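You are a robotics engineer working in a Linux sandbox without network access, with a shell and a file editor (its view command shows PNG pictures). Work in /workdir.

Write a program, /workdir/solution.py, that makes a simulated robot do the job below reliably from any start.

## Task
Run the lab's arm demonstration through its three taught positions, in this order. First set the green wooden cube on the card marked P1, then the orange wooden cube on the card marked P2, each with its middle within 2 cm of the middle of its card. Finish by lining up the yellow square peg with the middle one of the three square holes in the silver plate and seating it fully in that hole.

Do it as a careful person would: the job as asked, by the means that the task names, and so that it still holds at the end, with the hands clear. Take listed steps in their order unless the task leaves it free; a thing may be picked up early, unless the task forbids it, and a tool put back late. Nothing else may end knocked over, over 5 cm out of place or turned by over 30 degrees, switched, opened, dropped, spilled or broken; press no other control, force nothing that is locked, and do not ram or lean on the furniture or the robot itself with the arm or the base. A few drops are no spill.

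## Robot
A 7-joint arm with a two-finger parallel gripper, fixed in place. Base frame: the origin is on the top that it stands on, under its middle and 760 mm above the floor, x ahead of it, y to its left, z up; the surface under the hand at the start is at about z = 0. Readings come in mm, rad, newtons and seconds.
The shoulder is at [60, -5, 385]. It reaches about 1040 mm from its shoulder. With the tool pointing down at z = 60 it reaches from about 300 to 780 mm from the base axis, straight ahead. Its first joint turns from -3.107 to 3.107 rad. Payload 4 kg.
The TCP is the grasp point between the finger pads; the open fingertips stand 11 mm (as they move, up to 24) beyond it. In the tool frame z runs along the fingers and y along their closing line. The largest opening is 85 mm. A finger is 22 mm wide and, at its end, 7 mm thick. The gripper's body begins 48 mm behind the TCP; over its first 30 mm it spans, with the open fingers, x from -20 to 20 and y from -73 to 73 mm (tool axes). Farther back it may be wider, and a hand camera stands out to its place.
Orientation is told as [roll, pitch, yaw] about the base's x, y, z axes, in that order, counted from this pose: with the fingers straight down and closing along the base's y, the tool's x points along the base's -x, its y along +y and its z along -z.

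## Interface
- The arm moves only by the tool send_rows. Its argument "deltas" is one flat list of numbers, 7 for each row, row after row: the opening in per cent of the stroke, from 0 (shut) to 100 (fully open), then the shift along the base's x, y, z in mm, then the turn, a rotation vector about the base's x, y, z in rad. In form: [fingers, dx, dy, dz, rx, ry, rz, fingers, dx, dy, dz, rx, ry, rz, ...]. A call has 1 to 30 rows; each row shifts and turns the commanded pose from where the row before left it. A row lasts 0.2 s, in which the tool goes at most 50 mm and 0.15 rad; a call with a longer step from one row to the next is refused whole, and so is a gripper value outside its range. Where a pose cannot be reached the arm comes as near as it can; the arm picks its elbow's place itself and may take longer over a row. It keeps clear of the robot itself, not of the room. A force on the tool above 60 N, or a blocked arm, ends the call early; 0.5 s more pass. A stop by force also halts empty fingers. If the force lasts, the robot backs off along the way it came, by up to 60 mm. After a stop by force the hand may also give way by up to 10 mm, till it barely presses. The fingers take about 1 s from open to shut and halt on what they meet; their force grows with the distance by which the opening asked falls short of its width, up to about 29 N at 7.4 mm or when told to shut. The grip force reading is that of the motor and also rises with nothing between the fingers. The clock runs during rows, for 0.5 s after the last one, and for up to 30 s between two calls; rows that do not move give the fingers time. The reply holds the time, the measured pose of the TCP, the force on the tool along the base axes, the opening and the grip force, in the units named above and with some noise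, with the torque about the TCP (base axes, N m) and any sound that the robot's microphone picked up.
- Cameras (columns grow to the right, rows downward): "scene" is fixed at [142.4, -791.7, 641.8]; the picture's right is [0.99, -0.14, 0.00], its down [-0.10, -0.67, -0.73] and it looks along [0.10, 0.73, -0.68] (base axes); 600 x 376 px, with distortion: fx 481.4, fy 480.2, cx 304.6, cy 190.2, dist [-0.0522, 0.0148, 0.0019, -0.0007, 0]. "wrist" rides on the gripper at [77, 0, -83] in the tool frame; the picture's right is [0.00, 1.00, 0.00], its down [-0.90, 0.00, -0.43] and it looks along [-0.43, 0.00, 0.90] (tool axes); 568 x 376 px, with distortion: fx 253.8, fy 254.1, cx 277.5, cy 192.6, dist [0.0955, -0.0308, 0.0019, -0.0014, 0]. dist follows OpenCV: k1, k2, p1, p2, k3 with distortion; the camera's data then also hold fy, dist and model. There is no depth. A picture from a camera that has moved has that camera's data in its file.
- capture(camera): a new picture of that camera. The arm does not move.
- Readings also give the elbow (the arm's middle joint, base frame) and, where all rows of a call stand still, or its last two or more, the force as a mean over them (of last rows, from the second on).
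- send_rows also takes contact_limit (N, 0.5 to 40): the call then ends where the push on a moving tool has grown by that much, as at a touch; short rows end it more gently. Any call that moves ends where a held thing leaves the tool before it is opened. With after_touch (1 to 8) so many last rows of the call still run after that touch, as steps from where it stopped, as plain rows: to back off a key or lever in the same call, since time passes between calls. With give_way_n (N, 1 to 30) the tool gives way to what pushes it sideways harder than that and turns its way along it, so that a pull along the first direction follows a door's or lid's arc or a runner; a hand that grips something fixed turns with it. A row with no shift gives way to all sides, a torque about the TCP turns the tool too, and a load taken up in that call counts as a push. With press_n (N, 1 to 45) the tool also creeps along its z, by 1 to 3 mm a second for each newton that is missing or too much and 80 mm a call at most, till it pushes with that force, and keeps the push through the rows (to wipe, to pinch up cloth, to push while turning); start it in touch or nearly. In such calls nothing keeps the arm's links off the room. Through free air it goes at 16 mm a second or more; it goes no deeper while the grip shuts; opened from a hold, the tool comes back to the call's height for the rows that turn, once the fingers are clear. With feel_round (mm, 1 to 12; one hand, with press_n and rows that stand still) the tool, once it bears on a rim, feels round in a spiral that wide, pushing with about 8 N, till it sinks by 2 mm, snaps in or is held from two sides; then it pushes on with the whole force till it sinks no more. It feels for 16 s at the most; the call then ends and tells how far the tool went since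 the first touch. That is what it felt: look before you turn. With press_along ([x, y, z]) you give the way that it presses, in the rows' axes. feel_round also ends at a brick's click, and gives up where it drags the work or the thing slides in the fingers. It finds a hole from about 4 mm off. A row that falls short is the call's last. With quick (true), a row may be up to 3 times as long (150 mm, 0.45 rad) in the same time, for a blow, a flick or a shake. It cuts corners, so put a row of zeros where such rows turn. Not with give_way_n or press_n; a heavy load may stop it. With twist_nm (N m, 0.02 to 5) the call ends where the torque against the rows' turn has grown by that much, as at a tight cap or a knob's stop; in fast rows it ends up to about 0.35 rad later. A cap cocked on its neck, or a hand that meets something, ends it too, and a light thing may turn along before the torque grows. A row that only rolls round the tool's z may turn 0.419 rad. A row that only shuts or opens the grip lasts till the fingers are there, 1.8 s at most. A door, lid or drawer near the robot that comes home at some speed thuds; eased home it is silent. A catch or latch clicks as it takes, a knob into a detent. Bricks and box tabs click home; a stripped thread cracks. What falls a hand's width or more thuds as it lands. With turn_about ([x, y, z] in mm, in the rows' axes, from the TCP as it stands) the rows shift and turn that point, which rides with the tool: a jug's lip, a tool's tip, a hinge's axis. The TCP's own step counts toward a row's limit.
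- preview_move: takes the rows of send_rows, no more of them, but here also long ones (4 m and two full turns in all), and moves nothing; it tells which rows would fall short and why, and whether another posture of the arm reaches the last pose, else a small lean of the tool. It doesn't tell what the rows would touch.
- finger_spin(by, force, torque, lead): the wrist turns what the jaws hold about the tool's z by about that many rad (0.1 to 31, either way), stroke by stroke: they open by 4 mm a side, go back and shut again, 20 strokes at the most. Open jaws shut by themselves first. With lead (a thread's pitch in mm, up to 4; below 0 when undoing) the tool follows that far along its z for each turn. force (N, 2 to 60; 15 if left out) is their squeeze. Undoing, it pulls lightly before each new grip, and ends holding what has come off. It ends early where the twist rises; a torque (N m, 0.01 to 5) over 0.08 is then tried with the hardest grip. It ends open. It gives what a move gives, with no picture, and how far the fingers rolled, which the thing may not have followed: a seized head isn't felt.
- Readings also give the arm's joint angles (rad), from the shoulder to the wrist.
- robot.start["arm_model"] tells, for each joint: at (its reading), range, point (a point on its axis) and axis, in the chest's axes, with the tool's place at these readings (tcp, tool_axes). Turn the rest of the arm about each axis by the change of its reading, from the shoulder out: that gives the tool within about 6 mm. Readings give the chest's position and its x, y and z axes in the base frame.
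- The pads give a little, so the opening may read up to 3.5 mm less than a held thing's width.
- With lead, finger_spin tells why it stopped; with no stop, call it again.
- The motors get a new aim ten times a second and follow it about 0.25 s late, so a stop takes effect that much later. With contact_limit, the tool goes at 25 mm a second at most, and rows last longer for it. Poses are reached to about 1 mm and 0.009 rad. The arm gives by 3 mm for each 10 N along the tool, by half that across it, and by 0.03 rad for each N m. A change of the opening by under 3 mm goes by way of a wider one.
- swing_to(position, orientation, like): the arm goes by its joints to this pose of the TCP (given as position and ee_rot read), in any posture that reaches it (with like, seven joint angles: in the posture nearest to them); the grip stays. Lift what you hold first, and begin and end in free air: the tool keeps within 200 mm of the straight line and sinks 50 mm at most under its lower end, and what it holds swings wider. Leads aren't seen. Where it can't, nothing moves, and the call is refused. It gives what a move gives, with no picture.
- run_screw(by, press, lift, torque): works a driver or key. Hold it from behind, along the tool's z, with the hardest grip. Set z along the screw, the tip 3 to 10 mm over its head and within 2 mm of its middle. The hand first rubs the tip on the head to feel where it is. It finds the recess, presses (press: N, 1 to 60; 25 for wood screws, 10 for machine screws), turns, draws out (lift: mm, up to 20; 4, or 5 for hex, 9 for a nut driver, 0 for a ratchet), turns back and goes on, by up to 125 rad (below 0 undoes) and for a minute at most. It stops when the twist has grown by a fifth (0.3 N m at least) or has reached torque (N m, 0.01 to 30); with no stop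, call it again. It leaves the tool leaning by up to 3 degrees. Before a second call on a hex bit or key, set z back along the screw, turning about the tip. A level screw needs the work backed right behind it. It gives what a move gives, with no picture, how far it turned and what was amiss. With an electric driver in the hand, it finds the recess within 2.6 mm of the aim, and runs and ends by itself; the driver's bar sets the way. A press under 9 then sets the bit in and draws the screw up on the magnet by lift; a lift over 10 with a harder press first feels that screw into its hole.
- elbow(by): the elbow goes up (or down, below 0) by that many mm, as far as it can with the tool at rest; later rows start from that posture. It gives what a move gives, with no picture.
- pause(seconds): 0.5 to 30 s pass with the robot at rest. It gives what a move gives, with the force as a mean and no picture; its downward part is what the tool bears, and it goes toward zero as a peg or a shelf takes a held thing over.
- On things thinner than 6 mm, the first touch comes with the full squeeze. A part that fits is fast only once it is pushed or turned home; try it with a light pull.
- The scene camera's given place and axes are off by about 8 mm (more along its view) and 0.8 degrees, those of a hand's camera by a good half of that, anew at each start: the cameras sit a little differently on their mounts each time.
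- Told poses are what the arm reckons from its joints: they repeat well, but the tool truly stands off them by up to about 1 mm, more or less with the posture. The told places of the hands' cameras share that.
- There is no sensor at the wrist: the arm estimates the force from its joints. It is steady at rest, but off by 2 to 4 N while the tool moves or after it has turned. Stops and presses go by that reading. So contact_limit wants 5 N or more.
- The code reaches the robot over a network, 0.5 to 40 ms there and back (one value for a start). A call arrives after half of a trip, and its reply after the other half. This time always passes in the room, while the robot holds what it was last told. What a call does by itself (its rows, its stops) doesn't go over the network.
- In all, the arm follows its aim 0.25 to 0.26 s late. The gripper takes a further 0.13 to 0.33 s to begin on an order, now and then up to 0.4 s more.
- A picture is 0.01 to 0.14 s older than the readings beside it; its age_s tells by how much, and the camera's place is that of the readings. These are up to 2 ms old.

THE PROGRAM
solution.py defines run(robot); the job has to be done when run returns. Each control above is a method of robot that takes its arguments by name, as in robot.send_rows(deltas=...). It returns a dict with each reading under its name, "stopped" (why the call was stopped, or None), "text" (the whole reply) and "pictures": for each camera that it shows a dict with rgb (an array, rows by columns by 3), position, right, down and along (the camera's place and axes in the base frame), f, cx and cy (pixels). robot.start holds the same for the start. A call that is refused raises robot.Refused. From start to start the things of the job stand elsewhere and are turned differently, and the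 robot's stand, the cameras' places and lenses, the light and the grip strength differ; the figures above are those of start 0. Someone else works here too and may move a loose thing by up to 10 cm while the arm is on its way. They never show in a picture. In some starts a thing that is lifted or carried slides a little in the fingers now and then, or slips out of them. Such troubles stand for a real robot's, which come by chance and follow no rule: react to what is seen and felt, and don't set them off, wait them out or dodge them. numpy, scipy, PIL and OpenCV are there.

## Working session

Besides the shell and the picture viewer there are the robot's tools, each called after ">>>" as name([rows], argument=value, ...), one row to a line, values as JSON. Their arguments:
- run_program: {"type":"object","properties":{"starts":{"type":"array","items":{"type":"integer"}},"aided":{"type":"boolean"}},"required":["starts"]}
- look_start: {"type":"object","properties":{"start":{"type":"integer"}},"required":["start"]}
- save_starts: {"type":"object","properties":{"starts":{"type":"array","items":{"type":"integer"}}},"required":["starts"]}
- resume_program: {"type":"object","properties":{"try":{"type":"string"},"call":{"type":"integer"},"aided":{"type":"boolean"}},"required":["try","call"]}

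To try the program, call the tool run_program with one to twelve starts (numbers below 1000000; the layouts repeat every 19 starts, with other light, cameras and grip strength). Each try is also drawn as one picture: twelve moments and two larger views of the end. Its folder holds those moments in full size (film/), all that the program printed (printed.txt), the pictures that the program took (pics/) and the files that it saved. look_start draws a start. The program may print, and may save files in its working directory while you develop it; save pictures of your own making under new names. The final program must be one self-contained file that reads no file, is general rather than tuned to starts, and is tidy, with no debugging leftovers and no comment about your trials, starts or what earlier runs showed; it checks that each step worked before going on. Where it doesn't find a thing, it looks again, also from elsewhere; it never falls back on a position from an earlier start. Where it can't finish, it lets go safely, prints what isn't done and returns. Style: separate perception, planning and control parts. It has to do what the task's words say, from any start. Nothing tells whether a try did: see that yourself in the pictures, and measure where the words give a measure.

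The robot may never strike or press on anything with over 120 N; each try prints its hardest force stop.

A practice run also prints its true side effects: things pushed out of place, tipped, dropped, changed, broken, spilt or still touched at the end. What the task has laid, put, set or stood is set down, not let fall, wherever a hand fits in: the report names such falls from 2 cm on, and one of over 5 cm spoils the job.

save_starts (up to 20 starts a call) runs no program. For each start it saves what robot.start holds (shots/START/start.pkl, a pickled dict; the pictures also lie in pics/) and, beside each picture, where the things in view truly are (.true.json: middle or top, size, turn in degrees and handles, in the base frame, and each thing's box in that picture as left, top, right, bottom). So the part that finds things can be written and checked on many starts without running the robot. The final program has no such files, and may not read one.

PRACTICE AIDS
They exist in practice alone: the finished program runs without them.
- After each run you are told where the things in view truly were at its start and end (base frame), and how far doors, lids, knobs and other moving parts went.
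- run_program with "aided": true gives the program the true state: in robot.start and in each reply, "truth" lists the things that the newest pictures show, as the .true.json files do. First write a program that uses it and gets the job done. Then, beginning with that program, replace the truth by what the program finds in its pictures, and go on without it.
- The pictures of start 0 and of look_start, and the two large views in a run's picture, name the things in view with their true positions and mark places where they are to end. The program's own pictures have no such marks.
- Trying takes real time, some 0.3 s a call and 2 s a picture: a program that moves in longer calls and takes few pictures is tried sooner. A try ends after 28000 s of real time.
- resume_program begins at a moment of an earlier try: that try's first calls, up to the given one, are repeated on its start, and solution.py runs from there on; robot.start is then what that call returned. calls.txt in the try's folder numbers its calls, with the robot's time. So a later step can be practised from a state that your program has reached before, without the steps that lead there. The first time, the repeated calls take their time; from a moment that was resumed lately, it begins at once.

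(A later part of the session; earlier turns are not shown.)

```bash
cd /workdir; cat src/p2_perception.py
```

```text
# ---------------------------------------------------------------------------------------------
# Perception
# ---------------------------------------------------------------------------------------------

class View:
    """A picture with its camera model. The mount is the camera's offset from its told place:
    a shift and a rotation vector, both in the camera's own axes."""

    def __init__(self, picture, mount=np.zeros(6)):
        self.picture = picture
        told = np.array([picture["right"], picture["down"], picture["along"]], float)
        self.position = np.array(picture["position"], float) + mount[:3] @ told
        self.axes = Rotation.from_rotvec(mount[3:]).as_matrix() @ told
        self.focal = np.array([picture["f"], picture.get("fy", picture["f"])])
        self.middle = np.array([picture["cx"], picture["cy"]])
        self.distortion = np.array(picture.get("dist", np.zeros(5)), float)
        self.shape = picture["rgb"].shape[:2]

    @cached_property
    def rgb(self):
        """The picture, scaled so that the grey table is about 1 in each channel."""
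        image = cv2.GaussianBlur(self.picture["rgb"].astype(np.float32), (0, 0), 0.6)
        pixels = image[::4, ::4].reshape(-1, 3) + 1
        pixels = pixels[pixels.mean(axis=1) >= np.percentile(pixels.mean(axis=1), 45)]
        brightness = pixels.mean(axis=1, keepdims=True)
        return image / (np.median(pixels / brightness, axis=0) * np.median(brightness))

    @cached_property
    def hsv(self):
        return cv2.cvtColor(self.rgb, cv2.COLOR_RGB2HSV)

    @cached_property
    def grey(self):
        return self.rgb.mean(axis=2)

    @cached_property
    def coloured(self):
        return (self.hsv[..., 1] > 0.28) & (self.hsv[..., 2] > 0.15)

    @cached_property
    def covered(self):
        """Pixels of dark or coloured things, any of which may hide a part of a block."""
        return cv2.dilate((self.coloured | (self.grey < 0.42)).astype(np.uint8), np.ones((3, 3))) > 0

    @cached_property
    def bare(self):
        """Pixels that are surely of the table or of something else that is light and grey."""
        return ~self.covered & (self.hsv[..., 1] < 0.16)

    def pinhole(self, points):
        """Where the points fall in an ideal picture of focal length 1."""
        local = (points - self.position) @ self.axes.T
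        return local[..., :2] / np.maximum(local[..., 2:], 1e-3)

    def project(self, points):
        x, y = np.moveaxis(np.clip(self.pinhole(points), -1.6, 1.6), -1, 0)
        k1, k2, p1, p2, k3 = self.distortion
        r2 = x * x + y * y
        gain = 1 + r2 * (k1 + r2 * (k2 + r2 * k3))
        bent = np.stack([x * gain + 2 * p1 * x * y + p2 * (r2 + 2 * x * x),
                         y * gain + p1 * (r2 + 2 * y * y) + 2 * p2 * x * y], axis=-1)
        return bent * self.focal + self.middle

    def undistort(self, pixels):
        bent = (np.reshape(pixels, (-1, 1, 2)) - self.middle) / self.focal
        return cv2.undistortPoints(bent, np.eye(3), self.distortion).reshape(-1, 2)

    def on_plane(self, pixels, z):
        """Where the pixels' rays meet the level plane at this height (far away, if they never do)."""
        ideal = self.undistort(pixels)
        rays = np.c_[ideal, np.ones(len(ideal))] @ self.axes
        return self.position + rays * (z - self.position[2]) / np.minimum(rays[:, 2:], -1e-3)

    def pixel_size(self, point):
        return float(np.linalg.norm(point - self.position) / self.focal[0])

    def sample(self, image, pixels):
        """The image at these pixels; NaN outside it."""
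        return cv2.remap(image, pixels.astype(np.float32), None, cv2.INTER_LINEAR, borderValue=(np.nan,) * 3)

    def from_above(self, spot, z, xs, ys):
        """The grey picture as it falls on a level grid at spot = (x, y, yaw); rows follow ys."""
        x, y = np.meshgrid(xs, ys)
        points = (spot[0], spot[1], z) + x[..., None] * level(spot[2]) + y[..., None] * level(spot[2] + np.pi / 2)
        return self.sample(self.grey, self.project(points))

    def silhouette(self, box):
        """The mask of a box in this picture, and its whole area in pixels."""
        hull = cv2.convexHull(self.project(box.corners).astype(np.float32))
        mask = np.zeros(self.shape, np.uint8)
        cv2.fillConvexPoly(mask, np.round(hull * 16).astype(np.int32), 1, shift=4)
        return mask > 0, max(cv2.contourArea(hull), 1.0)


def grid(half, step):
    return np.arange(-round(half / step), round(half / step) + 1) * step


# Blocks: a box of the known size is fitted to the outline of each patch of the block's colour.

@dataclass(frozen=True, eq=False)
class Sighting:
    box: Box
    misfit: float  # between the patch's outline and the box's, in pixels
    shown: float  # the part of the box's silhouette that has the block's colour
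    doubt: float  # how far off the box may be


class Patch:
    """A connected area of one colour, with its outline to a fraction of a pixel. The outline is
    free where it is surely the block's own edge; it is all free if nothing is in front."""

    def __init__(self, view, mask, hue, in_front):
        self.view, self.mask = view, mask
        contours, _ = cv2.findContours(mask.astype(np.uint8), cv2.RETR_EXTERNAL, cv2.CHAIN_APPROX_NONE)
        contour = max(contours, key=len)[:, 0].astype(float)
        along = ndimage.gaussian_filter1d(contour, 2, axis=0, order=1, mode="wrap")
        outward = along[:, ::-1] * (-1, 1) / np.maximum(np.linalg.norm(along, axis=1, keepdims=True), 1e-6)
        steps = np.arange(-3, 4.6, 0.5)
        pixels = contour[:, None] + steps[:, None] * outward[:, None]
        tint = np.cos(np.radians(hue - np.array([0, 120, 240])))
        profile = np.nan_to_num(view.sample(view.rgb, pixels)) @ tint
        inside, outside = profile[:, :3].mean(axis=1), profile[:, -3:].mean(axis=1)
        share = (profile - outside[:, None]) / np.maximum(inside - outside, 1e-3)[:, None]
        edge = steps[0] + 0.15 + 0.5 * np.clip(2 * share - 0.5, 0, 1).sum(axis=1)
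        beyond = view.sample(view.covered.astype(np.float32), pixels[:, -2:])
        self.free = (beyond < (1.5 if in_front else 0.5)).all(axis=1) & (outside < 0.4 * inside)
        self.outline = view.undistort(contour + np.where(self.free, edge, 0)[:, None] * outward)

    def middle(self, z):
        """Where the patch's middle lies if it is at this height."""
        return self.view.on_plane(np.argwhere(self.mask).mean(axis=0)[::-1], z)[0]

    def misses(self, box):
        """How far each outline point lies outside the box's silhouette, in pixels. Where the
        block may go on behind something else, lying inside is no miss."""
        corners = self.view.pinhole(box.grown(-EDGE_ROUNDING).corners)
        order = cv2.convexHull(corners.astype(np.float32), returnPoints=False)[:, 0]
        hull = corners[order]
        sides = np.roll(hull, -1, axis=0) - hull
        lengths = np.maximum(np.linalg.norm(sides, axis=1), 1e-9)
        offsets = self.outline[:, None] - hull
        across = (offsets[..., 0] * sides[:, 1] - offsets[..., 1] * sides[:, 0]) / lengths
        along = np.clip((offsets * sides).sum(axis=2) / lengths ** 2, 0, 1)
        outside = np.linalg.norm(offsets - along[..., None] * sides, axis=2).min(axis=1)
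        depth = (box.centre - self.view.position) @ self.view.axes[2]
        beyond = np.where(across.max(axis=1) > 0, outside, across.max(axis=1)) - EDGE_ROUNDING / max(depth, 1)
        beyond *= self.view.focal[0]
        return np.where(self.free, beyond, np.maximum(beyond, 0))

    def judge(self, box):
        """The sighting of this box, or None if the patch does not look like it."""
        silhouette, area = self.view.silhouette(box)
        shown = min((silhouette & self.mask).sum() / area, 1.0)
        bare = (silhouette & self.view.bare).sum() / area
        misses = np.abs(self.misses(box))
        if shown < 0.3 or bare > 0.2 or self.free.mean() < 0.25:
            return None
        misfit = float(max(np.percentile(misses[self.free], 75), np.percentile(misses, 90) / 2))
        pixel = self.view.pixel_size(box.centre)
        if misfit > max(0.8, 1.0 / pixel):
            return None
        return Sighting(box, misfit, shown, pixel * (0.5 + misfit) / (shown * self.free.mean()) ** 2)


def fit_box(patches, make_box, guesses, scales, pull=0.02):
    """The box that best fits the patches among those that make_box gives, searched for from each guess."""
    def solve(guess):
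        def errors(x):
            box = make_box(guess + x * scales)
            return np.concatenate([patch.misses(box) for patch in patches] + [pull * x])
        return least_squares(errors, np.zeros(len(guess)), loss="soft_l1", f_scale=0.5, ftol=1e-4, max_nfev=30)

    guess, best = min(((guess, solve(guess)) for guess in guesses), key=lambda pair: pair[1].cost)
    return make_box(guess + best.x * scales)


def find_patches(view, name, in_front=False):
    low, high = BLOCKS[name][0]
    hue, reach = (high + low) / 2, (high - low) / 2
    mask = view.coloured & (np.abs(wrap(view.hsv[..., 0] - hue, 360)) < reach)
    if mask.any():
        # Colour that a block casts on the dark pads is paler than its own.
        saturation, value = view.hsv[..., 1], view.hsv[..., 2]
        mask &= (saturation > 0.8 * np.median(saturation[mask])) | (value > 0.36)
    mask = cv2.morphologyEx(mask.astype(np.uint8), cv2.MORPH_OPEN, np.ones((3, 3)))
    count, labels, stats, _ = cv2.connectedComponentsWithStats(mask)
    areas = stats[:, cv2.CC_STAT_AREA]
    return [Patch(view, labels == label, hue, in_front) for label in range(1, count) if areas[label] >= 60]


def holes(plate):
    """The spot (x, y, yaw) and the width of each of the plate's holes."""
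    return [(plate + along * level(plate[2]), width) for along, width in PLATE_HOLES]


def outside_plate(point, plate):
    """How far a point lies outside the plate's outline; below 0 inside it."""
    local = (np.r_[point[:2] - plate[:2], 0] @ about_z(plate[2]))[:2]
    return float((np.abs(local) - np.array(PLATE_SIZE[:2]) / 2).max())


def fit_resting(patch, stance, floor, plate):
    """The sighting of a block of this size that rests on the table or on top of the plate, or None."""
    middle = patch.middle(floor + stance[2] / 2)
    filled = patch.mask.sum() * patch.view.pixel_size(middle) ** 2 / (min(stance) * max(stance))
    if np.hypot(*middle[:2]) > 1000 or not 0.3 < filled < 8 or (floor and outside_plate(middle, plate) > 20):
        return None
    yaws = np.arange(0, np.pi / 2 if stance[0] == stance[1] else np.pi, np.pi / 6)
    box = fit_box([patch], lambda spot: Box.resting(spot, stance, floor),
                  [np.r_[middle[:2], yaw] for yaw in yaws], np.array([1, 1, 0.03]))
    return patch.judge(box) if (outside_plate(box.centre, plate) < 2) == (floor > 0) else None


def fit_in_hole(patch, size, hole, width):
    """The sighting of a peg that stands in this hole at any depth, or None."""
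    rim, play = PLATE_SIZE[2] - 1, width - size[0]
    if not 0 < play < 10 or flat_distance(patch.middle(rim + 30), hole) > 35:
        return None
    part = fit_box([patch], lambda x: Box.resting(hole + x[:3], (*size[:2], x[3] - rim), rim),
                   [np.array([0, 0, 0, size[2] + 10.0])], np.array([0.2, 0.2, 0.004, 0]) * play + (0, 0, 0, 1), 0.05)
    sighting = patch.judge(part)
    if not sighting or flat_distance(part.centre, hole) > 4 + play or not -4 < part.top - size[2] - HOLE_FLOOR < 20:
        return None
    return replace(sighting, box=Box.resting((*part.centre[:2], part.yaw), size, part.top - size[2]))


def fit_leaning(patches, box, turns, pull):
    """The box near a given one, turned in any way, that best fits the patches."""
    def make_box(x):
        return Box(box.centre + x[:3], Rotation.from_rotvec(x[3:]).as_matrix() @ box.axes, box.half)

    return fit_box(patches, make_box, [np.r_[0, 0, 0, turn] for turn in turns], np.repeat((1, 0.02), 3), pull)


def find_block(view, name, plate, known=None):
    """All sightings of a block that stands or lies on the table or the plate, stands in a hole,
    or still leans as it is known to."""
    size = BLOCKS[name][1]
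    sightings = []
    for patch in find_patches(view, name):
        options = [(fit_resting(patch, stance, floor, plate), (1 if stance == size else 1.6) * (1.4 if floor else 1))
                   for stance in {size, size[::-1]} for floor in (0, PLATE_SIZE[2])]
        options += [(fit_in_hole(patch, size, *hole), 1) for hole in holes(plate)]
        if known and known.shown and known.box.leans:
            box = fit_leaning([patch], known.box, [np.zeros(3)], 0.5)
            options.append((np.linalg.norm(box.corners - known.box.corners, axis=1).max() < 8 and patch.judge(box), 1))
        rated = [(handicap * option.misfit / option.shown, option) for option, handicap in options if option]
        if rated:
            sightings.append(min(rated, key=lambda pair: pair[0])[1])
    return sightings


def find_leaning(views, name, near):
    """The sighting of a block that leans on something near a point, from several views, or None."""
    nearest = (min(find_patches(view, name), key=lambda patch: flat_distance(patch.middle(35), near), default=None)
               for view in views)
    patches = [patch for patch in nearest if patch and flat_distance(patch.middle(35), near) < 150]
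    if len(patches) < 2:
        return None
    middle = np.mean([patch.middle(35) for patch in patches], axis=0)
    turns = [tilt * level(k * np.pi / 4) + (0, 0, spin) for tilt in (0.4, 1.2) for k in range(8) for spin in (0, 0.7)]
    box = fit_leaning(patches, Box(middle, np.eye(3), np.array(BLOCKS[name][1]) / 2), turns, 0.01)
    sightings = [sighting for sighting in (patch.judge(box) for patch in patches) if sighting]
    return min(sightings, key=lambda sighting: sighting.doubt) if len(sightings) > 1 else None


def find_held(view, name, position, axes, hold):
    """A block's box in the tool frame, starting from the expected one, or None if it does not show.
    The pads keep it square to them, and a very small tilt is taken for an error of the picture."""
    def make_box(x):
        return Box(hold.centre + x[:3], about_z(x[4]) @ about_y(x[3]) @ hold.axes, hold.half).carried_by(position, axes)

    expected, _ = view.silhouette(make_box(np.zeros(5)))
    patches = [patch for patch in find_patches(view, name, in_front=True) if (patch.mask & expected).any()]
    if not patches:
        return None
    patch = max(patches, key=lambda patch: (patch.mask & expected).sum())
    guesses = [np.array([0, 0, slide, tilt, 0.0]) for slide in (0, 16) for tilt in (0, -0.25, 0.25, -0.55, 0.55)]
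    box = fit_box([patch], make_box, guesses, np.array([1, 1, 1, 0.02, 0.01]), 0.05).seen_from(position, axes)
    if np.median(np.abs(patch.misses(box.carried_by(position, axes))[patch.free])) > 0.7:
        return None
    if abs(Rotation.from_matrix(box.axes @ hold.axes.T).as_rotvec()[1]) < 0.04:
        box = fit_box([patch], make_box, guesses[::5], np.array([1, 1, 1, 0, 0]), 0.05).seen_from(position, axes)
    return replace(box, axes=squared_by_pads(box.axes))


def squared_by_pads(axes):
    """A block's axes in the tool frame once the flat pads have turned it square to them."""
    side = axes[:, np.abs(axes[1]).argmax()]
    return Rotation.from_rotvec(np.cross(side * np.sign(side[1]), (0, 1, 0))).as_matrix() @ axes


def looks_bare(view, box, part):
    """Whether at least this part of a box's place shows nothing dark or coloured."""
    silhouette, area = view.silhouette(box)
    return (silhouette & view.bare).sum() > part * max(area, silhouette.sum())


def find_clutter(view, known):
    """Boxes round the small dark or coloured things on the table that are none of the known boxes.
    Each is taken to be as high as it is thick."""
    mask = view.covered.copy()
    for box in known:
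        mask &= ~view.silhouette(box.grown(6))[0]
    thickness = 2 * ndimage.distance_transform_edt(mask)
    labels, count = ndimage.label(mask)
    boxes = []
    for part in (labels == label for label in range(1, count + 1)):
        points = view.on_plane(np.argwhere(part)[:, ::-1], 10)
        middle, size, angle = cv2.minAreaRect(points[:, :2].astype(np.float32))
        height = thickness[part].max() * view.pixel_size(points[0])
        if 30 < max(size) < 250 and 8 < height < 50:
            boxes.append(Box.resting((*middle, np.radians(angle)), (*size, min(height, 34))))
    return boxes


# Fixtures: the cards and the plate are found by their dark markings, seen from above.

def markings(image, step):
    """How much darker than its surroundings each point of a view from above is."""
    valid = ~np.isnan(image)
    image = np.log(np.where(valid, image, 0.0) + 0.1).astype(np.float32)
    width = int(12 / step) // 2 * 2 + 1
    dark = cv2.morphologyEx(image, cv2.MORPH_BLACKHAT, np.ones((width, width), np.uint8))
    return np.minimum(dark, 0.8) * valid


@lru_cache(maxsize=None)
def pattern(name, yaw, step, any_way_round):
    """The markings of a fixture as they should look from above, and the area that they lie in."""
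    half = 100 if name == PLATE else 50
    fine = 0.5
    axis = grid(half, step)
    canvas = np.zeros((2, len(grid(axis[-1], fine)), len(grid(axis[-1], fine))), np.float32)

    def place(points):
        return np.round((np.array(points) @ about_z(yaw)[:2, :2].T + axis[-1]) / fine).astype(np.int32)

    def draw(points, width, weight, closed=False):
        cv2.polylines(canvas[0], [place(points)], closed, weight, int(width / fine))

    if name == PLATE:
        for along, width in PLATE_HOLES:
            cv2.fillConvexPoly(canvas[0], place(QUADRANTS * width / 2 + (along, 0)), 0.15)
            draw(QUADRANTS * (width / 2 - 2) + (along, 0), 4, 0.35, closed=True)
        for screw in QUADRANTS * PLATE_SCREWS[:2]:
            draw([screw, screw], 8, 1.0)
        cv2.fillConvexPoly(canvas[1], place(QUADRANTS * PLATE_SIZE[:2] / 2), 1.0)
    else:
        draw(QUADRANTS * CARD_FRAME, 2.5, 0.8, closed=True)
        for stroke in CARD_STROKES[name]:
            draw(stroke, 3.5, 1.0)
        cv2.fillConvexPoly(canvas[1], place(QUADRANTS * (CARD_FRAME + 3.5)), 1.0)
    picks = np.round((axis + axis[-1]) / fine).astype(int)
    ink, area = (cv2.GaussianBlur(layer, (0, 0), 0.7 * step / fine)[np.ix_(picks, picks)] for layer in canvas)
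    area = (area > 0.5).astype(np.float32)
    if any_way_round:
        ink = sum(np.rot90(ink, k) for k in range(0, 4, 2 if name == PLATE else 1))
    ink = (ink - ink[area > 0].mean()) * area
    return ink / np.linalg.norm(ink), area


def correlate(marks, ink, area):
    """The correlation of a pattern with the markings, for each place of its middle."""
    total, squares = (cv2.filter2D(layer, -1, area) for layer in (marks, marks ** 2))
    spread = np.maximum(squares - total ** 2 / area.sum(), 0) + area.sum() * 0.02 ** 2
    return cv2.filter2D(marks, -1, ink) / np.sqrt(spread)


def match_map(view, name, around, reach, yaws, step, any_way_round=False):
    """For each place within reach of a point: its (x, y), the fixture's best score there, and that yaw."""
    axis = grid(reach + (100 if name == PLATE else 50), step)
    image = view.from_above((*around[:2], 0), PLATE_SIZE[2] if name == PLATE else 0, axis, axis)
    marks = cv2.GaussianBlur(markings(image, step), (0, 0), 0.7)
    inside = np.abs(axis) <= reach
    patterns = [pattern(name, round(float(wrap(yaw)), 3), step, any_way_round) for yaw in yaws]
    scores = np.array([correlate(marks, *pair)[np.ix_(inside, inside)].ravel() for pair in patterns])
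    places = np.stack(np.meshgrid(axis[inside], axis[inside]), axis=-1).reshape(-1, 2) + around[:2]
    return places, scores.max(axis=0), np.asarray(yaws)[scores.argmax(axis=0)]


def find_fixtures(view, names, around, reach):
    """The spots (x, y, yaw) of those of these look-alike fixtures that show within reach of a point."""
    period, least = (np.pi, 0.45) if names == (PLATE,) else (np.pi / 2, 0.65)
    places, scores, yaws = match_map(view, names[0], around, reach, np.arange(0, period, np.pi / 36), 2.5, True)
    found = {}
    for _ in range(len(names) + 1):
        best = scores.argmax()
        if scores[best] < least / 2:
            break
        turns = (yaws[best] + np.arange(0, 6, period)[:, None] + np.radians([-3, -1, 1, 3])).ravel()
        readings = []
        for name in names:
            near, score, yaw = match_map(view, name, places[best], 4, turns, 1.0)
            readings.append((score.max(), name, np.r_[near[score.argmax()], yaw[score.argmax()]]))
        score, name, spot = max(readings, key=lambda reading: reading[0])
        if score > found.get(name, (least,))[0]:
            found[name] = score, spot
        scores[np.linalg.norm(places - places[best], axis=1) < 55] = 0
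    return {name: spot for name, (_, spot) in found.items()}


def locate_screw(view, guess, reach):
    """The middle of the dark round screw head near a point, or None."""
    axis = grid(reach, 0.5)
    image = view.from_above((*guess[:2], 0), guess[2], axis, axis)
    if np.isnan(image).any():
        return None
    darkness = ndimage.gaussian_filter(image, 12) - ndimage.gaussian_filter(image, 4)
    row, column = np.unravel_index(darkness.argmax(), image.shape)
    middle = guess + (axis[column], axis[row], 0)
    axis = grid(7, 0.25)
    x, y = np.meshgrid(axis, axis)
    radius = np.hypot(x, y)
    for _ in range(2):
        image = view.from_above((*middle[:2], 0), middle[2], axis, axis)
        ring, head = image[(radius > 6) & (radius < 7)], np.median(image[radius < 2])
        light = np.median(ring)
        if not (head < 0.65 * light and ring.std() < 0.15 * light):
            return None
        weight = np.clip(2 - 3 * (image - head) / (light - head), 0, 1) * (radius < 6)
        middle = middle + np.array([(x * weight).sum(), (y * weight).sum(), 0]) / weight.sum()
    return middle


def locate_frame(view, spot, reach):
    """The four corners of a card's dark frame near this spot, or None."""
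    across, along = CARD_FRAME + grid(reach, 0.25), np.linspace(-24, 24, 13)
    sides = []
    for yaw in spot[2] + np.arange(4) * np.pi / 2:
        image = view.from_above((*spot[:2], yaw), 0, across, along)
        if np.isnan(image).any():
            return None
        ridge = ndimage.gaussian_filter1d(image, 4, axis=1, order=2)
        weight = np.clip(ridge - 0.6 * ridge.max(axis=1, keepdims=True), 0, None) + 1e-12
        offsets = weight @ across / weight.sum(axis=1)
        slope, offset = np.polyfit(along, offsets, 1)
        if np.std(offsets - slope * along - offset) > 0.5 or abs(slope) > 0.1:
            return None
        sides.append(np.r_[(level(yaw) - slope * level(yaw + np.pi / 2))[:2], offset])
    pairs = [np.array([sides[k], sides[(k + 1) % 4]]) for k in range(4)]
    return np.array([np.r_[spot[:2] + np.linalg.solve(pair[:, :2], pair[:, 2]), 0] for pair in pairs])


def landmarks(name, spot):
    return rectangle(spot, *(PLATE_SCREWS if name == PLATE else (CARD_FRAME, CARD_FRAME, 0)))


def sight_landmarks(view, name, spot, reach):
    """The pixels of a fixture's four landmarks near this spot; NaN for those that do not show."""
    if name == PLATE:
        points = [locate_screw(view, screw, reach + 4) for screw in landmarks(name, spot)]
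    else:
        points = locate_frame(view, spot, reach)
        points = [None] * 4 if points is None else points
    return np.array([(np.nan, np.nan) if point is None else view.project(point) for point in points])


def adjust(sights, mount, spots, free_spots=True):
    """The camera mount and the fixtures' spots that best explain sights of their landmarks,
    each given as (picture, fixture, pixels)."""
    names = sorted({name for _, name, _ in sights}) if free_spots else []
    usual = np.array([6, 6, 6, 0.01, 0.01, 0.01])

    def unpack(x):
        moved = {name: spots[name] + x[6 + 3 * k:9 + 3 * k] * (1, 1, 0.01) for k, name in enumerate(names)}
        return mount + x[:6] * usual, {**spots, **moved}

    def errors(x):
        new_mount, new_spots = unpack(x)
        misses = [View(picture, new_mount).project(landmarks(name, new_spots[name])) - pixels
                  for picture, name, pixels in sights]
        return np.r_[np.nan_to_num(np.ravel(misses)), 0.2 * new_mount / usual, 1e-3 * x]

    return unpack(least_squares(errors, np.zeros(6 + 3 * len(names)), loss="soft_l1", f_scale=0.3).x)


class Bench:
    """What the pictures have shown so far: the cameras' mounts, the fixtures and the blocks."""

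    def __init__(self):
        self.mounts = {"wrist": np.zeros(6), "scene": np.zeros(6)}
        self.spots = {}
        self.blocks = {}
        self.clutter = []

    def view(self, camera, picture):
        return View(picture, self.mounts[camera])

    def missing_fixtures(self):
        return [name for name in (*CARD_STROKES, PLATE) if name not in self.spots]

    def note_fixtures(self, view, around, reach):
        for names in (tuple(CARD_STROKES), (PLATE,)):
            self.spots.update(find_fixtures(view, names, around, reach))

    def sights(self, camera, pictures, reach):
        sights = [(picture, name, sight_landmarks(self.view(camera, picture), name, spot, reach))
                  for picture in pictures for name, spot in self.spots.items()]
        return [sight for sight in sights if not np.isnan(sight[2]).all()]

    def calibrate_wrist(self, pictures):
        """Find the hand camera's mount and the fixtures' spots together; tells whether enough showed."""
        sights = []
        for reach in (16, 6, 4):
            sights = self.sights("wrist", pictures, reach)
            if sights:
                self.mounts["wrist"], self.spots = adjust(sights, self.mounts["wrist"], self.spots)
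        return len({id(picture) for picture, _, _ in sights}) >= 3 and len(sights) >= 5

    def calibrate_scene(self, picture):
        """Find the scene camera's mount from the fixtures' known spots."""
        told = self.view("scene", picture)
        sights = []
        for names in (tuple(CARD_STROKES), (PLATE,)):
            around = np.mean([self.spots[name] for name in names], axis=0)
            reach = 60 + max(flat_distance(self.spots[name], around) for name in names)
            for name, spot in find_fixtures(told, names, around, reach).items():
                if flat_distance(spot, self.spots[name]) < 60:
                    spot[2] = self.spots[name][2] + wrap(spot[2] - self.spots[name][2], np.pi / 2)
                    sights.append((picture, name, told.project(landmarks(name, spot))))
        if sights:
            self.mounts["scene"], _ = adjust(sights, self.mounts["scene"], self.spots, free_spots=False)

    def remeasure(self, view, name):
        """Correct a fixture's spot from a close picture; tells whether it showed there."""
        pixels = sight_landmarks(view, name, self.spots[name], 4)
        seen = ~np.isnan(pixels[:, 0])
        if seen.sum() < 2:
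            return False
        expected = landmarks(name, self.spots[name])[seen]
        points = view.on_plane(pixels[seen], expected[0, 2])
        a, b = ((p - p.mean(axis=0))[:, :2] @ (1, 1j) for p in (expected, points))
        turn = np.angle(np.vdot(a, b))
        if np.abs(a * np.exp(1j * turn) - b).max() > 1.0:
            return False
        middle = points.mean(axis=0) + about_z(turn) @ (np.r_[self.spots[name][:2], 0] - expected.mean(axis=0))
        self.spots[name] = np.r_[middle[:2], self.spots[name][2] + turn]
        return True

    def note_blocks(self, view, slack=0.0, held=None):
        """Bring the blocks' places up to date, given that this camera may be off by the slack.
        Returns the blocks that it showed."""
        seen = {}
        for name in BLOCKS:
            if name == held:
                continue
            known = self.blocks.get(name)
            options = [replace(option, doubt=option.doubt + slack)
                       for option in find_block(view, name, self.spots[PLATE], known)]
            near = [option for option in options if known and flat_distance(option.box.centre, known.box.centre) < 45]
            clear = [option for option in options if option.shown > 0.7]
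            if near:
                seen[name] = min(near, key=lambda option: option.doubt)
                moved = flat_distance(seen[name].box.centre, known.box.centre) > 2 * seen[name].doubt + 1
                if moved or seen[name].doubt < 1.3 * known.doubt:
                    self.blocks[name] = seen[name]
            elif clear:
                best = min(clear, key=lambda option: option.doubt)
                if not known or looks_bare(view, known.box, 0.6) or flat_distance(best.box.centre, known.box.centre) < 140:
                    seen[name] = self.blocks[name] = best
        return seen

    def note_clutter(self, view, stand):
        self.clutter = find_clutter(view, [box.grown(25) for box in stand] + self.obstacles() + self.cards())

    def cards(self):
        return [Box.resting(self.spots[card], (76, 76, 1)) for card in CARD_STROKES]

    def hole(self):
        """The spot (x, y, yaw) of the plate's middle hole."""
        return holes(self.spots[PLATE])[1][0]

    def obstacles(self, but=None):
        boxes = [sighting.box.grown(min(sighting.doubt / 2, 5)) for name, sighting in self.blocks.items() if name != but]
        if PLATE in self.spots:
            x, y, yaw = self.spots[PLATE]
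            boxes.append(Box.resting((x, y, yaw), PLATE_SIZE))
            boxes += [Box.spanning(*ranges).carried_by(np.array([x, y, 0]), about_z(yaw)) for ranges in EQUIPMENT]
        if but in self.blocks:
            own = stack([self.blocks[but].box])
            return boxes + [box for box in self.clutter if gaps(own, stack([box])) > 0]
        return boxes + self.clutter
```

```bash
cd /workdir; cat src/p3_planning.py
```

```text
# ---------------------------------------------------------------------------------------------
# Planning
# ---------------------------------------------------------------------------------------------

STROKE = 85.0
FIRST_AXIS = np.array([60.0, 0.0, 0.0])
SHOULDER = np.array([60.0, 0.0, 385.0])
WRIST_BEHIND_TCP = 310.0
CAMERA_IN_TOOL = np.array([77.0, 0.0, -83.0])
MAST_BEARING = np.radians(125)
MAX_PITCH = np.radians(56)
APPROACH = 85.0
TRAVEL_HEIGHT = 150.0
HOVER = 16.0
LATTICE = 14.0
# What it costs to carry a load at each level of the lattice. Low is safer, should the load slip.
LEVEL_COSTS = np.array([1, 1.3, 1.7, 6, 8, 9, 10, 11, 12])

# The robot's own stand: its deck, the pedestal under it, the arm's column and the mast.
STAND = [Box.spanning((-92, 112), (-132, 212), (68, 102)),
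         Box.spanning((-100, 100), (-100, 100), (0, 68)),
         Box.spanning((10, 110), (-50, 50), (102, 440)),
         Box.spanning((-95, -15), (125, 205), (102, 1000))]


def fingertip(opening):
    """How far the fingertips stand beyond the TCP."""
    return 24 - 13 * (opening / STROKE) ** 2.4


@lru_cache(maxsize=None)
def hand_parts(opening):
    """The hand as boxes in the tool frame; the first four are the fingers."""
    tip, side = fingertip(opening), opening / 2
    fingers = [((-11, 11), (side, side + 8), (tip - 8, tip)),
               ((-11, 11), (side, side + 14), (tip - 38, tip - 6))]
    links = [((-14, 14), (side, side + 24), (tip - 44, tip - 38)),
             ((-15, 15), (side, side + 33), (tip - 58, tip - 44)),
             ((-20, 20), (0, 61 + opening / 7), (-95, tip - 58))]
    body = [((-38, 38), (-42, 42), (-350, -95)),
            ((36, 98), (-16, 16), (-122, -92)),
            ((66, 92), (-16, 16), (-92, -82)),
            ((-55, -30), (-21, 21), (-119, -81)),
            ((35, 80), (-49, 49), (-164, -139))]
    pairs = [(x, np.multiply(y, sign), z) for x, y, z in fingers + links for sign in (1, -1)]
    return tuple(Box.spanning(*ranges) for ranges in pairs + body)


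def carried(parts, poses):
    """The stack of these tool-frame boxes at each of the poses."""
    centres, axes, halves = stack(parts)
    turns, positions = np.array([pose.axes for pose in poses]), np.array([pose.position for pose in poses])
    return ((positions[:, None] + centres @ turns.transpose(0, 2, 1)).reshape(-1, 3),
            (turns[:, None] @ axes).reshape(-1, 3, 3), np.tile(halves, (len(poses), 1)))


def clearance(parts, poses, obstacles):
    """The least gap between the parts at any of the poses and the obstacles, up to 60."""
    moving, fixed = carried(parts, poses), stack(obstacles)
    local = np.einsum("nmi,mij->nmj", moving[0][:, None] - fixed[0], fixed[1])
    rough = np.linalg.norm(np.maximum(np.abs(local) - fixed[2], 0), axis=2) - np.linalg.norm(moving[2], axis=1)[:, None]
    least = 60.0
    for index in np.argsort(rough.min(axis=0)):
        close = rough[:, index] < least
        if close.any():
            least = min(least, gaps([field[close] for field in moving], stack([obstacles[index]])).min())
    return least


def lowest(parts, poses):
    centres, axes, halves = carried(parts, poses)
    return float((centres[:, 2] - (np.abs(axes[:, 2]) * halves).sum(axis=1)).min())


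def polar(point):
    """A point's distance from the arm's first axis and its bearing, which never passes the mast."""
    x, y = point[..., 0] - FIRST_AXIS[0], point[..., 1] - FIRST_AXIS[1]
    return np.hypot(x, y), wrap(np.arctan2(y, x) - MAST_BEARING + np.pi) + MAST_BEARING - np.pi


def wrist_of(pose):
    return pose.position - WRIST_BEHIND_TCP * pose.axes[:, 2]


def twist_of(pose):
    """Roughly the last joint's angle: 0 when the hand camera looks toward the arm's first axis."""
    return pose.heading - polar(wrist_of(pose))[1] - np.pi


def posture_cost(pose):
    """How awkward a pose is for the arm; infinite if it is out of reach."""
    wrist = wrist_of(pose)
    off_centre, twist = np.abs(np.linalg.norm(wrist - SHOULDER, axis=-1) - 482), np.abs(twist_of(pose))
    cost = np.maximum(off_centre - 205, 0) / 12 + 0.1 * twist + 1.5 * np.maximum(twist - 2.4, 0)
    return np.where((off_centre < 230) & (polar(wrist)[0] > 170) & (twist < np.pi + 0.7), cost, np.inf)


def windings(pose):
    """The same pose with each count of whole turns that the wrist may have."""
    turns = round(twist_of(pose) / (2 * np.pi))
    options = [replace(pose, heading=pose.heading + 2 * np.pi * (k - turns)) for k in (-1, 0, 1)]
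    return [option for option in options if posture_cost(option) < np.inf]


def tightness(gap, ample):
    """The cost of passing something at this gap."""
    return np.inf if gap < 1.5 else 6 * max(1 - gap / ample, 0) ** 2 + 8 / gap ** 2


def sweep(path, step=10.0):
    """Poses along a path, close enough together to check it."""
    poses = [path[0]]
    for start, end in zip(path, path[1:]):
        count = int(np.ceil((np.linalg.norm(end.position - start.position) + 100 * start.turn_to(end)) / step))
        poses += [start.toward(end, (k + 1) / count) for k in range(count)]
    return poses


def cheapest(options, extra_cost, count):
    """The best few of the (cost, option) pairs once a costly further term is added to each."""
    best = []
    for cost, option in sorted(options, key=lambda pair: pair[0]):
        if cost == np.inf or (len(best) == count and cost >= best[-1][0]):
            break
        total = cost + extra_cost(option)
        if total < np.inf:
            best = sorted(best + [(total, option)], key=lambda pair: pair[0])[:count]
    return best


@dataclass(frozen=True, eq=False)
class Grasp:
    pose: Pose
    opening: float  # of the fingers as they come or go
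    hold: Box  # the block in the tool frame


def visit_cost(grasp, obstacles):
    """The cost of moving the open hand in to a grasp and of having it shut there."""
    poses = [grasp.pose.backed_off(distance) for distance in np.linspace(0, APPROACH, 7)]
    parts = hand_parts(grasp.opening)
    way_out = (poses[-1], poses[-1].at_height(TRAVEL_HEIGHT + 10))
    if lowest(parts[4:], poses[:1]) < 15 or max(map(posture_cost, way_out)) == np.inf:
        return np.inf
    gap = min(clearance(parts, poses, obstacles), clearance(hand_parts(grip_width(grasp.hold)), poses[:1], obstacles))
    return tightness(gap, 18) + max(70 - lowest(parts[10:], poses[:1]), 0) / 15


def grip_width(hold):
    return 2 * hold.half[np.abs(hold.axes[1]).argmax()]


def pad_contact(hold):
    """The part of a pad's face that bears on a held block."""
    pad = np.mgrid[-10:10:6j, 0:1, -37:-1:13j].reshape(3, -1).T + fingertip(grip_width(hold)) * UP
    return (np.abs((pad - hold.centre) @ hold.axes) <= hold.half).all(axis=1).mean()


def standing_pitches(hold):
    """The pitches at which a held block would stand flat, and upright unless it is held by its ends."""
    halves = np.where(np.abs(hold.axes[1]) < 0.5, hold.half, 0)
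    pitches = [wrap(np.arctan2(up[0], up[2]), np.pi) for up in hold.axes.T[halves == halves.max()]]
    return [pitch for pitch in pitches if abs(pitch) < MAX_PITCH]


def as_gripped(box, position, axes):
    """A block's box in the tool frame once the pads have shut on it."""
    hold = box.seen_from(position, axes)
    return Box(hold.centre * (1, 0, 1), squared_by_pads(hold.axes), hold.half)


def grasps_along(box, side, heading, pitch):
    """The (cost, grasp) pairs that shut along one of a block's axes with this heading and pitch.
    A cube or a lying peg is taken at its middle, a standing peg near its top."""
    width, length = 2 * box.half[side], box.axes[:, box.half.argmax()]
    aim = box.centre + max(box.half.max() - 21, 0) * length[2] * length
    floor = box.bottom + fingertip(width) * np.cos(pitch) + 11 * abs(np.sin(pitch)) + 4
    for rise, aside in itertools.product((0, 6, 12), (0, -5, 5, -11, 11)):
        z = max(floor, aim[2] + 3.5) + rise
        ahead = aside - (z - aim[2]) * np.tan(pitch)
        for pose in windings(Pose(np.r_[aim[:2], z] + ahead * level(heading), heading, pitch)):
            hold = as_gripped(box, pose.position, pose.axes)
            if standing_pitches(hold) and pad_contact(hold) > 0.55 and hold.corners[:, 2].min() > -40:
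                cost = posture_cost(pose) + 2.5 * abs(pitch) + (rise / 7) ** 2 + (aside / 6) ** 2
                cost += 30 * (box.half[side] > box.half.min())
                for spare in (30, 18, 11):
                    opening = min(width + spare + 30 * abs(box.axes[2, side]), STROKE)
                    yield cost + 120 / spare ** 2, Grasp(pose, opening, hold)


def grasp_options(box, obstacles):
    """The best (cost, grasp) pair for each heading and pitch at which a block can be taken."""
    results = []
    for side, flip, pitch in itertools.product(range(3), (1, -1), np.radians(np.arange(-48, 49, 8))):
        if abs(box.axes[2, side]) < 0.6:
            heading = np.arctan2(box.axes[1, side], box.axes[0, side]) + flip * np.pi / 2
            results += cheapest(grasps_along(box, side, heading, pitch), lambda grasp: visit_cost(grasp, obstacles), 1)
    return results


@dataclass(frozen=True, eq=False)
class Target:
    """Where a block is to stand: spot = (x, y, yaw), the floor's height and that of the rim round it."""
    spot: np.ndarray
    floor: float = 0.0
    rim: float = 0.0
    square: bool = False  # whether the block has to be lined up with the yaw
    leeway: float = 0.0  # how far from the spot the block may be aimed

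    def is_met(self, box):
        return flat_distance(box.centre, self.spot) < self.leeway + 6 and abs(box.bottom - self.floor) < 3

    def hover(self, pose):
        return pose.shifted((self.rim - self.floor + HOVER) * UP)


def pose_over(target, hold, heading, pitch, shift=(0.0, 0.0)):
    """The tool pose with about this heading that stands the held block on the target."""
    if target.square:
        side = Pose(np.zeros(3), heading, pitch).axes @ hold.axes[:, np.abs(hold.axes[1]).argmax()]
        heading -= wrap(np.arctan2(side[1], side[0]) - target.spot[2], np.pi / 2)
    block = hold.carried_by(np.zeros(3), Pose(np.zeros(3), heading, pitch).axes)
    return Pose(np.r_[target.spot[:2] + shift - block.centre[:2], target.floor - block.bottom], heading, pitch)


def release_options(hold, target, obstacles, start, count=4):
    """The best (cost, grasp) pairs for setting a held block on a target and letting go. A peg that
    is held by its ends is laid across the arm's reach, where it is easiest to stand up."""
    width = grip_width(hold)
    by_ends = width > 2 * hold.half.min()
    shifts = [(0, 0)] + [target.leeway * level(k * np.pi / 4)[:2] for k in range(8) if target.leeway]
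    pitches = [pitch for pitch in standing_pitches(hold) if not (target.square and (by_ends or abs(pitch) > 0.45))]
    options = []
    for pitch, turn, shift in itertools.product(pitches, range(0, 360, 90 if target.square else 15), shifts):
        for pose in windings(pose_over(target, hold, target.spot[2] + np.radians(turn), pitch, shift)):
            cost = posture_cost(pose) + np.hypot(*shift) / 4 + 3 * by_ends * abs(np.sin(twist_of(pose)))
            cost += 0.15 * abs(pose.heading - start.heading) - is_near(start.at_height(pose.position[2]), pose)
            cost += 0.4 * (turn % 90 > 0) + 1.5 * (target.square and turn % 180 == 0)
            options += [(cost + 5 / spare, Grasp(pose, min(width + spare, STROKE), hold)) for spare in (24, 10)]

    def extra_cost(release):
        landing = [target.hover(release.pose)] + [release.pose] * (not target.rim)
        return tightness(clearance([hold], landing, obstacles), 10) + visit_cost(release, obstacles)

    return cheapest(options, extra_cost, count)


def arc(start, end, bulge):
    """Poses that lead round the arm's first axis from one pose to another, bulging outward."""
    (r0, a0), (r1, a1) = polar(start.position), polar(end.position)
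    poses = [start]
    for part in np.arange(1, 7) / 7:
        ground = FIRST_AXIS + (r0 + part * (r1 - r0) + bulge * np.sin(np.pi * part)) * level(a0 + part * (a1 - a0))
        pose = start.toward(end, part)
        poses.append(replace(pose, position=ground + pose.position[2] * UP))
    return poses + [end]


def is_passable(path, parts, obstacles):
    """Whether a path is in reach and clear, or at least nowhere tighter than at its start."""
    poses = sweep(path)
    least = min(clearance(parts, poses[:1], obstacles) - 0.5, 1.5)
    return max(map(posture_cost, poses)) < np.inf and clearance(parts, poses, obstacles) > least


def travel_route(start, goal, obstacles):
    """The best path on which the empty hand rises, travels above everything and sinks, or None."""
    parts = hand_parts(STROKE)
    leads = [(0, [start])]
    if abs(start.pitch) > 0.1:
        # A leaning hand may have to draw back from under something before it can rise.
        leads.append((0.45, [start, start.shifted(-45 * np.sign(start.pitch) * level(start.heading))]))
    first, last = max(start.position[2], TRAVEL_HEIGHT), max(goal.position[2], TRAVEL_HEIGHT)
    high = max(first, last)
    heights = ((0, first, last), (1, high, high), (2, high + 50, high + 50))
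    options = [(cost + more + abs(bulge) / 100, (lead, arc(lead[-1].at_height(first), goal.at_height(last), bulge)))
               for (cost, first, last), (more, lead), bulge
               in itertools.product(heights, leads, (0, 40, -40, 85, -85, 140))]

    def extra_cost(option):
        lead, travel = option
        if not is_passable(lead + travel + [goal], parts, obstacles):
            return np.inf
        return tightness(clearance(parts, sweep(travel), obstacles), 40)

    return next((lead + travel + [goal] for _, (lead, travel) in cheapest(options, extra_cost, 1)), None)


def lattice_path(places, costs, first, last):
    """The cheapest chain of neighbouring cells from one cell of a lattice to another, or None.
    Each cell has a place and a cost for each unit of the way."""
    free = costs < np.inf
    cells = np.argwhere(free)
    a, b = cKDTree(cells).query_pairs(1.8, output_type="ndarray").T
    weights = (costs[free][a] + costs[free][b]) * (np.linalg.norm(places[free][a] - places[free][b], axis=1) + 2)
    first, last = (np.abs(cells - cell).sum(axis=1).argmin() for cell in (first, last))
    _, onward = dijkstra(csr_matrix((weights, (a, b)), (len(cells),) * 2), False, last, return_predecessors=True)
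    chain = [first]
    while onward[chain[-1]] >= 0:
        chain.append(onward[chain[-1]])
    return cells[chain] if chain[-1] == last else None


def carry_route(start, goal, hold, obstacles):
    """The best path that lifts a load and brings it over a goal, or None. It is searched for on a
    lattice that runs along the direct way and a little beyond, across it, and up from the table."""
    parts = hand_parts(grip_width(hold)) + (hold,)
    bearing = np.arctan2(*(goal.position - start.position)[1::-1])
    beyond = np.arange(1, 6)[:, None] * LATTICE * level(bearing)
    direct = sweep(arc(start.at_height(goal.position[2]), goal, 0), 1.4 * LATTICE)
    spine = [pose.shifted((HOVER - lowest(parts, [pose])) * UP)
             for pose in [*map(start.shifted, -beyond[::-1]), *direct, *map(goal.shifted, beyond)]]
    shifts = (grid(170, LATTICE)[:, None, None] * level(bearing + np.pi / 2)
              + np.arange(len(LEVEL_COSTS))[:, None] * LATTICE * UP)
    slices = [pose.shifted(shifts) for pose in spine]
    moving = carried(parts, spine)
    gap = np.min([gaps(moving, stack([box]), shifts).reshape(len(spine), len(parts), *shifts.shape[:2]).min(axis=1)
                  for box in obstacles], axis=0)
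    costs = LEVEL_COSTS + 50 * np.clip(1 - gap / 24, 0, 1) ** 3 + np.array([*map(posture_cost, slices)]) / 2
    costs[gap < 3] = np.inf
    ends = [(k, len(shifts) // 2, round((pose.position[2] - spine[k].position[2]) / LATTICE))
            for k, pose in ((len(beyond), start), (len(beyond) + len(direct) - 1, goal))]
    for end in ends:
        costs[end[:2]] = np.minimum(costs[end[:2]], 50)
    cells = lattice_path(np.array([poses.position for poses in slices]), costs, *ends)
    if cells is None:
        return None
    at_start, at_goal = ((cells[:, :2] == end[:2]).all(axis=1) for end in ends)
    cells = cells[np.flatnonzero(at_start)[-1]:at_goal.argmax() + 1]
    poses = [spine[along].shifted(shifts[across, up]) for along, across, up in cells]
    eased = [before.toward(after, 0.5).toward(pose, 0.4) for before, pose, after in zip(poses, poses[1:], poses[2:])]
    path = [start, poses[0], *eased, poses[-1]]
    return path if is_passable(path + [goal], parts, obstacles) else None


def viewpoints(point, distance, twist, obstacles, count=4):
    """The best poses from which the hand camera sees a point, with the wrist twisted about so."""
    options = []
    for turn, pitch, aim in itertools.product((0, -0.4, 0.4, -0.8, 0.8), np.arange(-3, 4) * 0.2, (0.25, 0.1, 0.42)):
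        heading = polar(point)[1] + np.pi + twist + turn
        axes = Pose(point, heading, pitch).axes
        camera = point - distance * axes @ (-np.sin(aim), 0, np.cos(aim))
        pose = Pose(camera - axes @ CAMERA_IN_TOOL, heading, pitch)
        options.append((abs(turn) + 2 * abs(pitch) + 2 * abs(aim - 0.25) + posture_cost(pose), pose))

    def extra_cost(pose):
        height = lowest(hand_parts(STROKE), [pose])
        return tightness(min(clearance(hand_parts(STROKE), [pose], obstacles), height - 70), 30)

    return [pose for _, pose in cheapest(options, extra_cost, count)]


def free_spots(near, obstacles):
    """Roomy spots on the table where the upright hand can reach, those near a point first."""
    points = [np.r_[near[:2], 0] + radius * level(angle)
              for radius, count in ((0, 1), (45, 8), (90, 12), (140, 12), (200, 16))
              for angle in np.arange(count) * 2 * np.pi / count]
    points = [point for point in points if 250 < polar(point)[0] < 560]
    room = gaps(stack([Box.resting(point, (40, 40, 150)) for point in points]), stack(obstacles)).min(axis=1)
    costs = [tightness(gap - 15, 45) + flat_distance(point, near) / 100 for point, gap in zip(points, room)]
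    return [points[index] for index in np.argsort(costs) if costs[index] < np.inf]


def is_near(pose, other):
    return np.linalg.norm(pose.position - other.position) < 25 and pose.turn_to(other) < 0.22


def carry_plans(start, hold, target, obstacles):
    """Ways to bring a held block over a target, best first, as (path, release)."""
    for _, release in release_options(hold, target, obstacles, start):
        hover = target.hover(release.pose)
        above = hover.at_height(max(hover.position[2], start.position[2]))
        lifted = start.at_height(above.position[2])
        path = [start, lifted, above] if is_near(lifted, above) else carry_route(start, hover, hold, obstacles)
        if path:
            yield path, release


def first_leg(path):
    """The first part of a path: a stretch of about a hand's length, or less if a climb ends sooner."""
    poses = sweep(path)[1:]
    poses = poses if len(poses) < 26 else poses[:20]
    top = max(pose.position[2] for pose in poses)
    if top > path[0].position[2] + 8:
        return poses[:next(k for k, pose in enumerate(poses) if pose.position[2] > top - 0.5) + 1]
    return poses


def pick_plans(start, box, targets, obstacles, failed):
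    """Ways to come to a block with a grasp that also suits one of the targets, best first, as
    (path to the stand-off pose, grasp, the way on to the target). Grasps like failed ones come last."""
    def likeness(pose, other):
        return flat_distance(pose.position, other.position) < 25 and abs(wrap(pose.heading - other.heading, np.pi)) < 0.4

    grasps = [(cost + 0.1 * start.turn_to(grasp.pose) + 0.7 * (not is_near(start, grasp.pose.backed_off(APPROACH)))
               + 3 * sum(likeness(grasp.pose, other) for other in failed), grasp)
              for cost, grasp in grasp_options(box, obstacles)]
    for target in targets:
        def release_cost(grasp):
            options = release_options(grasp.hold, target, obstacles, grasp.pose, 1)
            return options[0][0] if options else np.inf

        for _, grasp in cheapest(grasps, release_cost, 12):
            stand_off = grasp.pose.backed_off(APPROACH)
            path = [stand_off] if is_near(start, stand_off) else travel_route(start, stand_off, obstacles + [box])
            if path:
                for onward, release in itertools.islice(carry_plans(grasp.pose, grasp.hold, target, obstacles), 2):
                    yield path, grasp, onward + [release.pose]
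```

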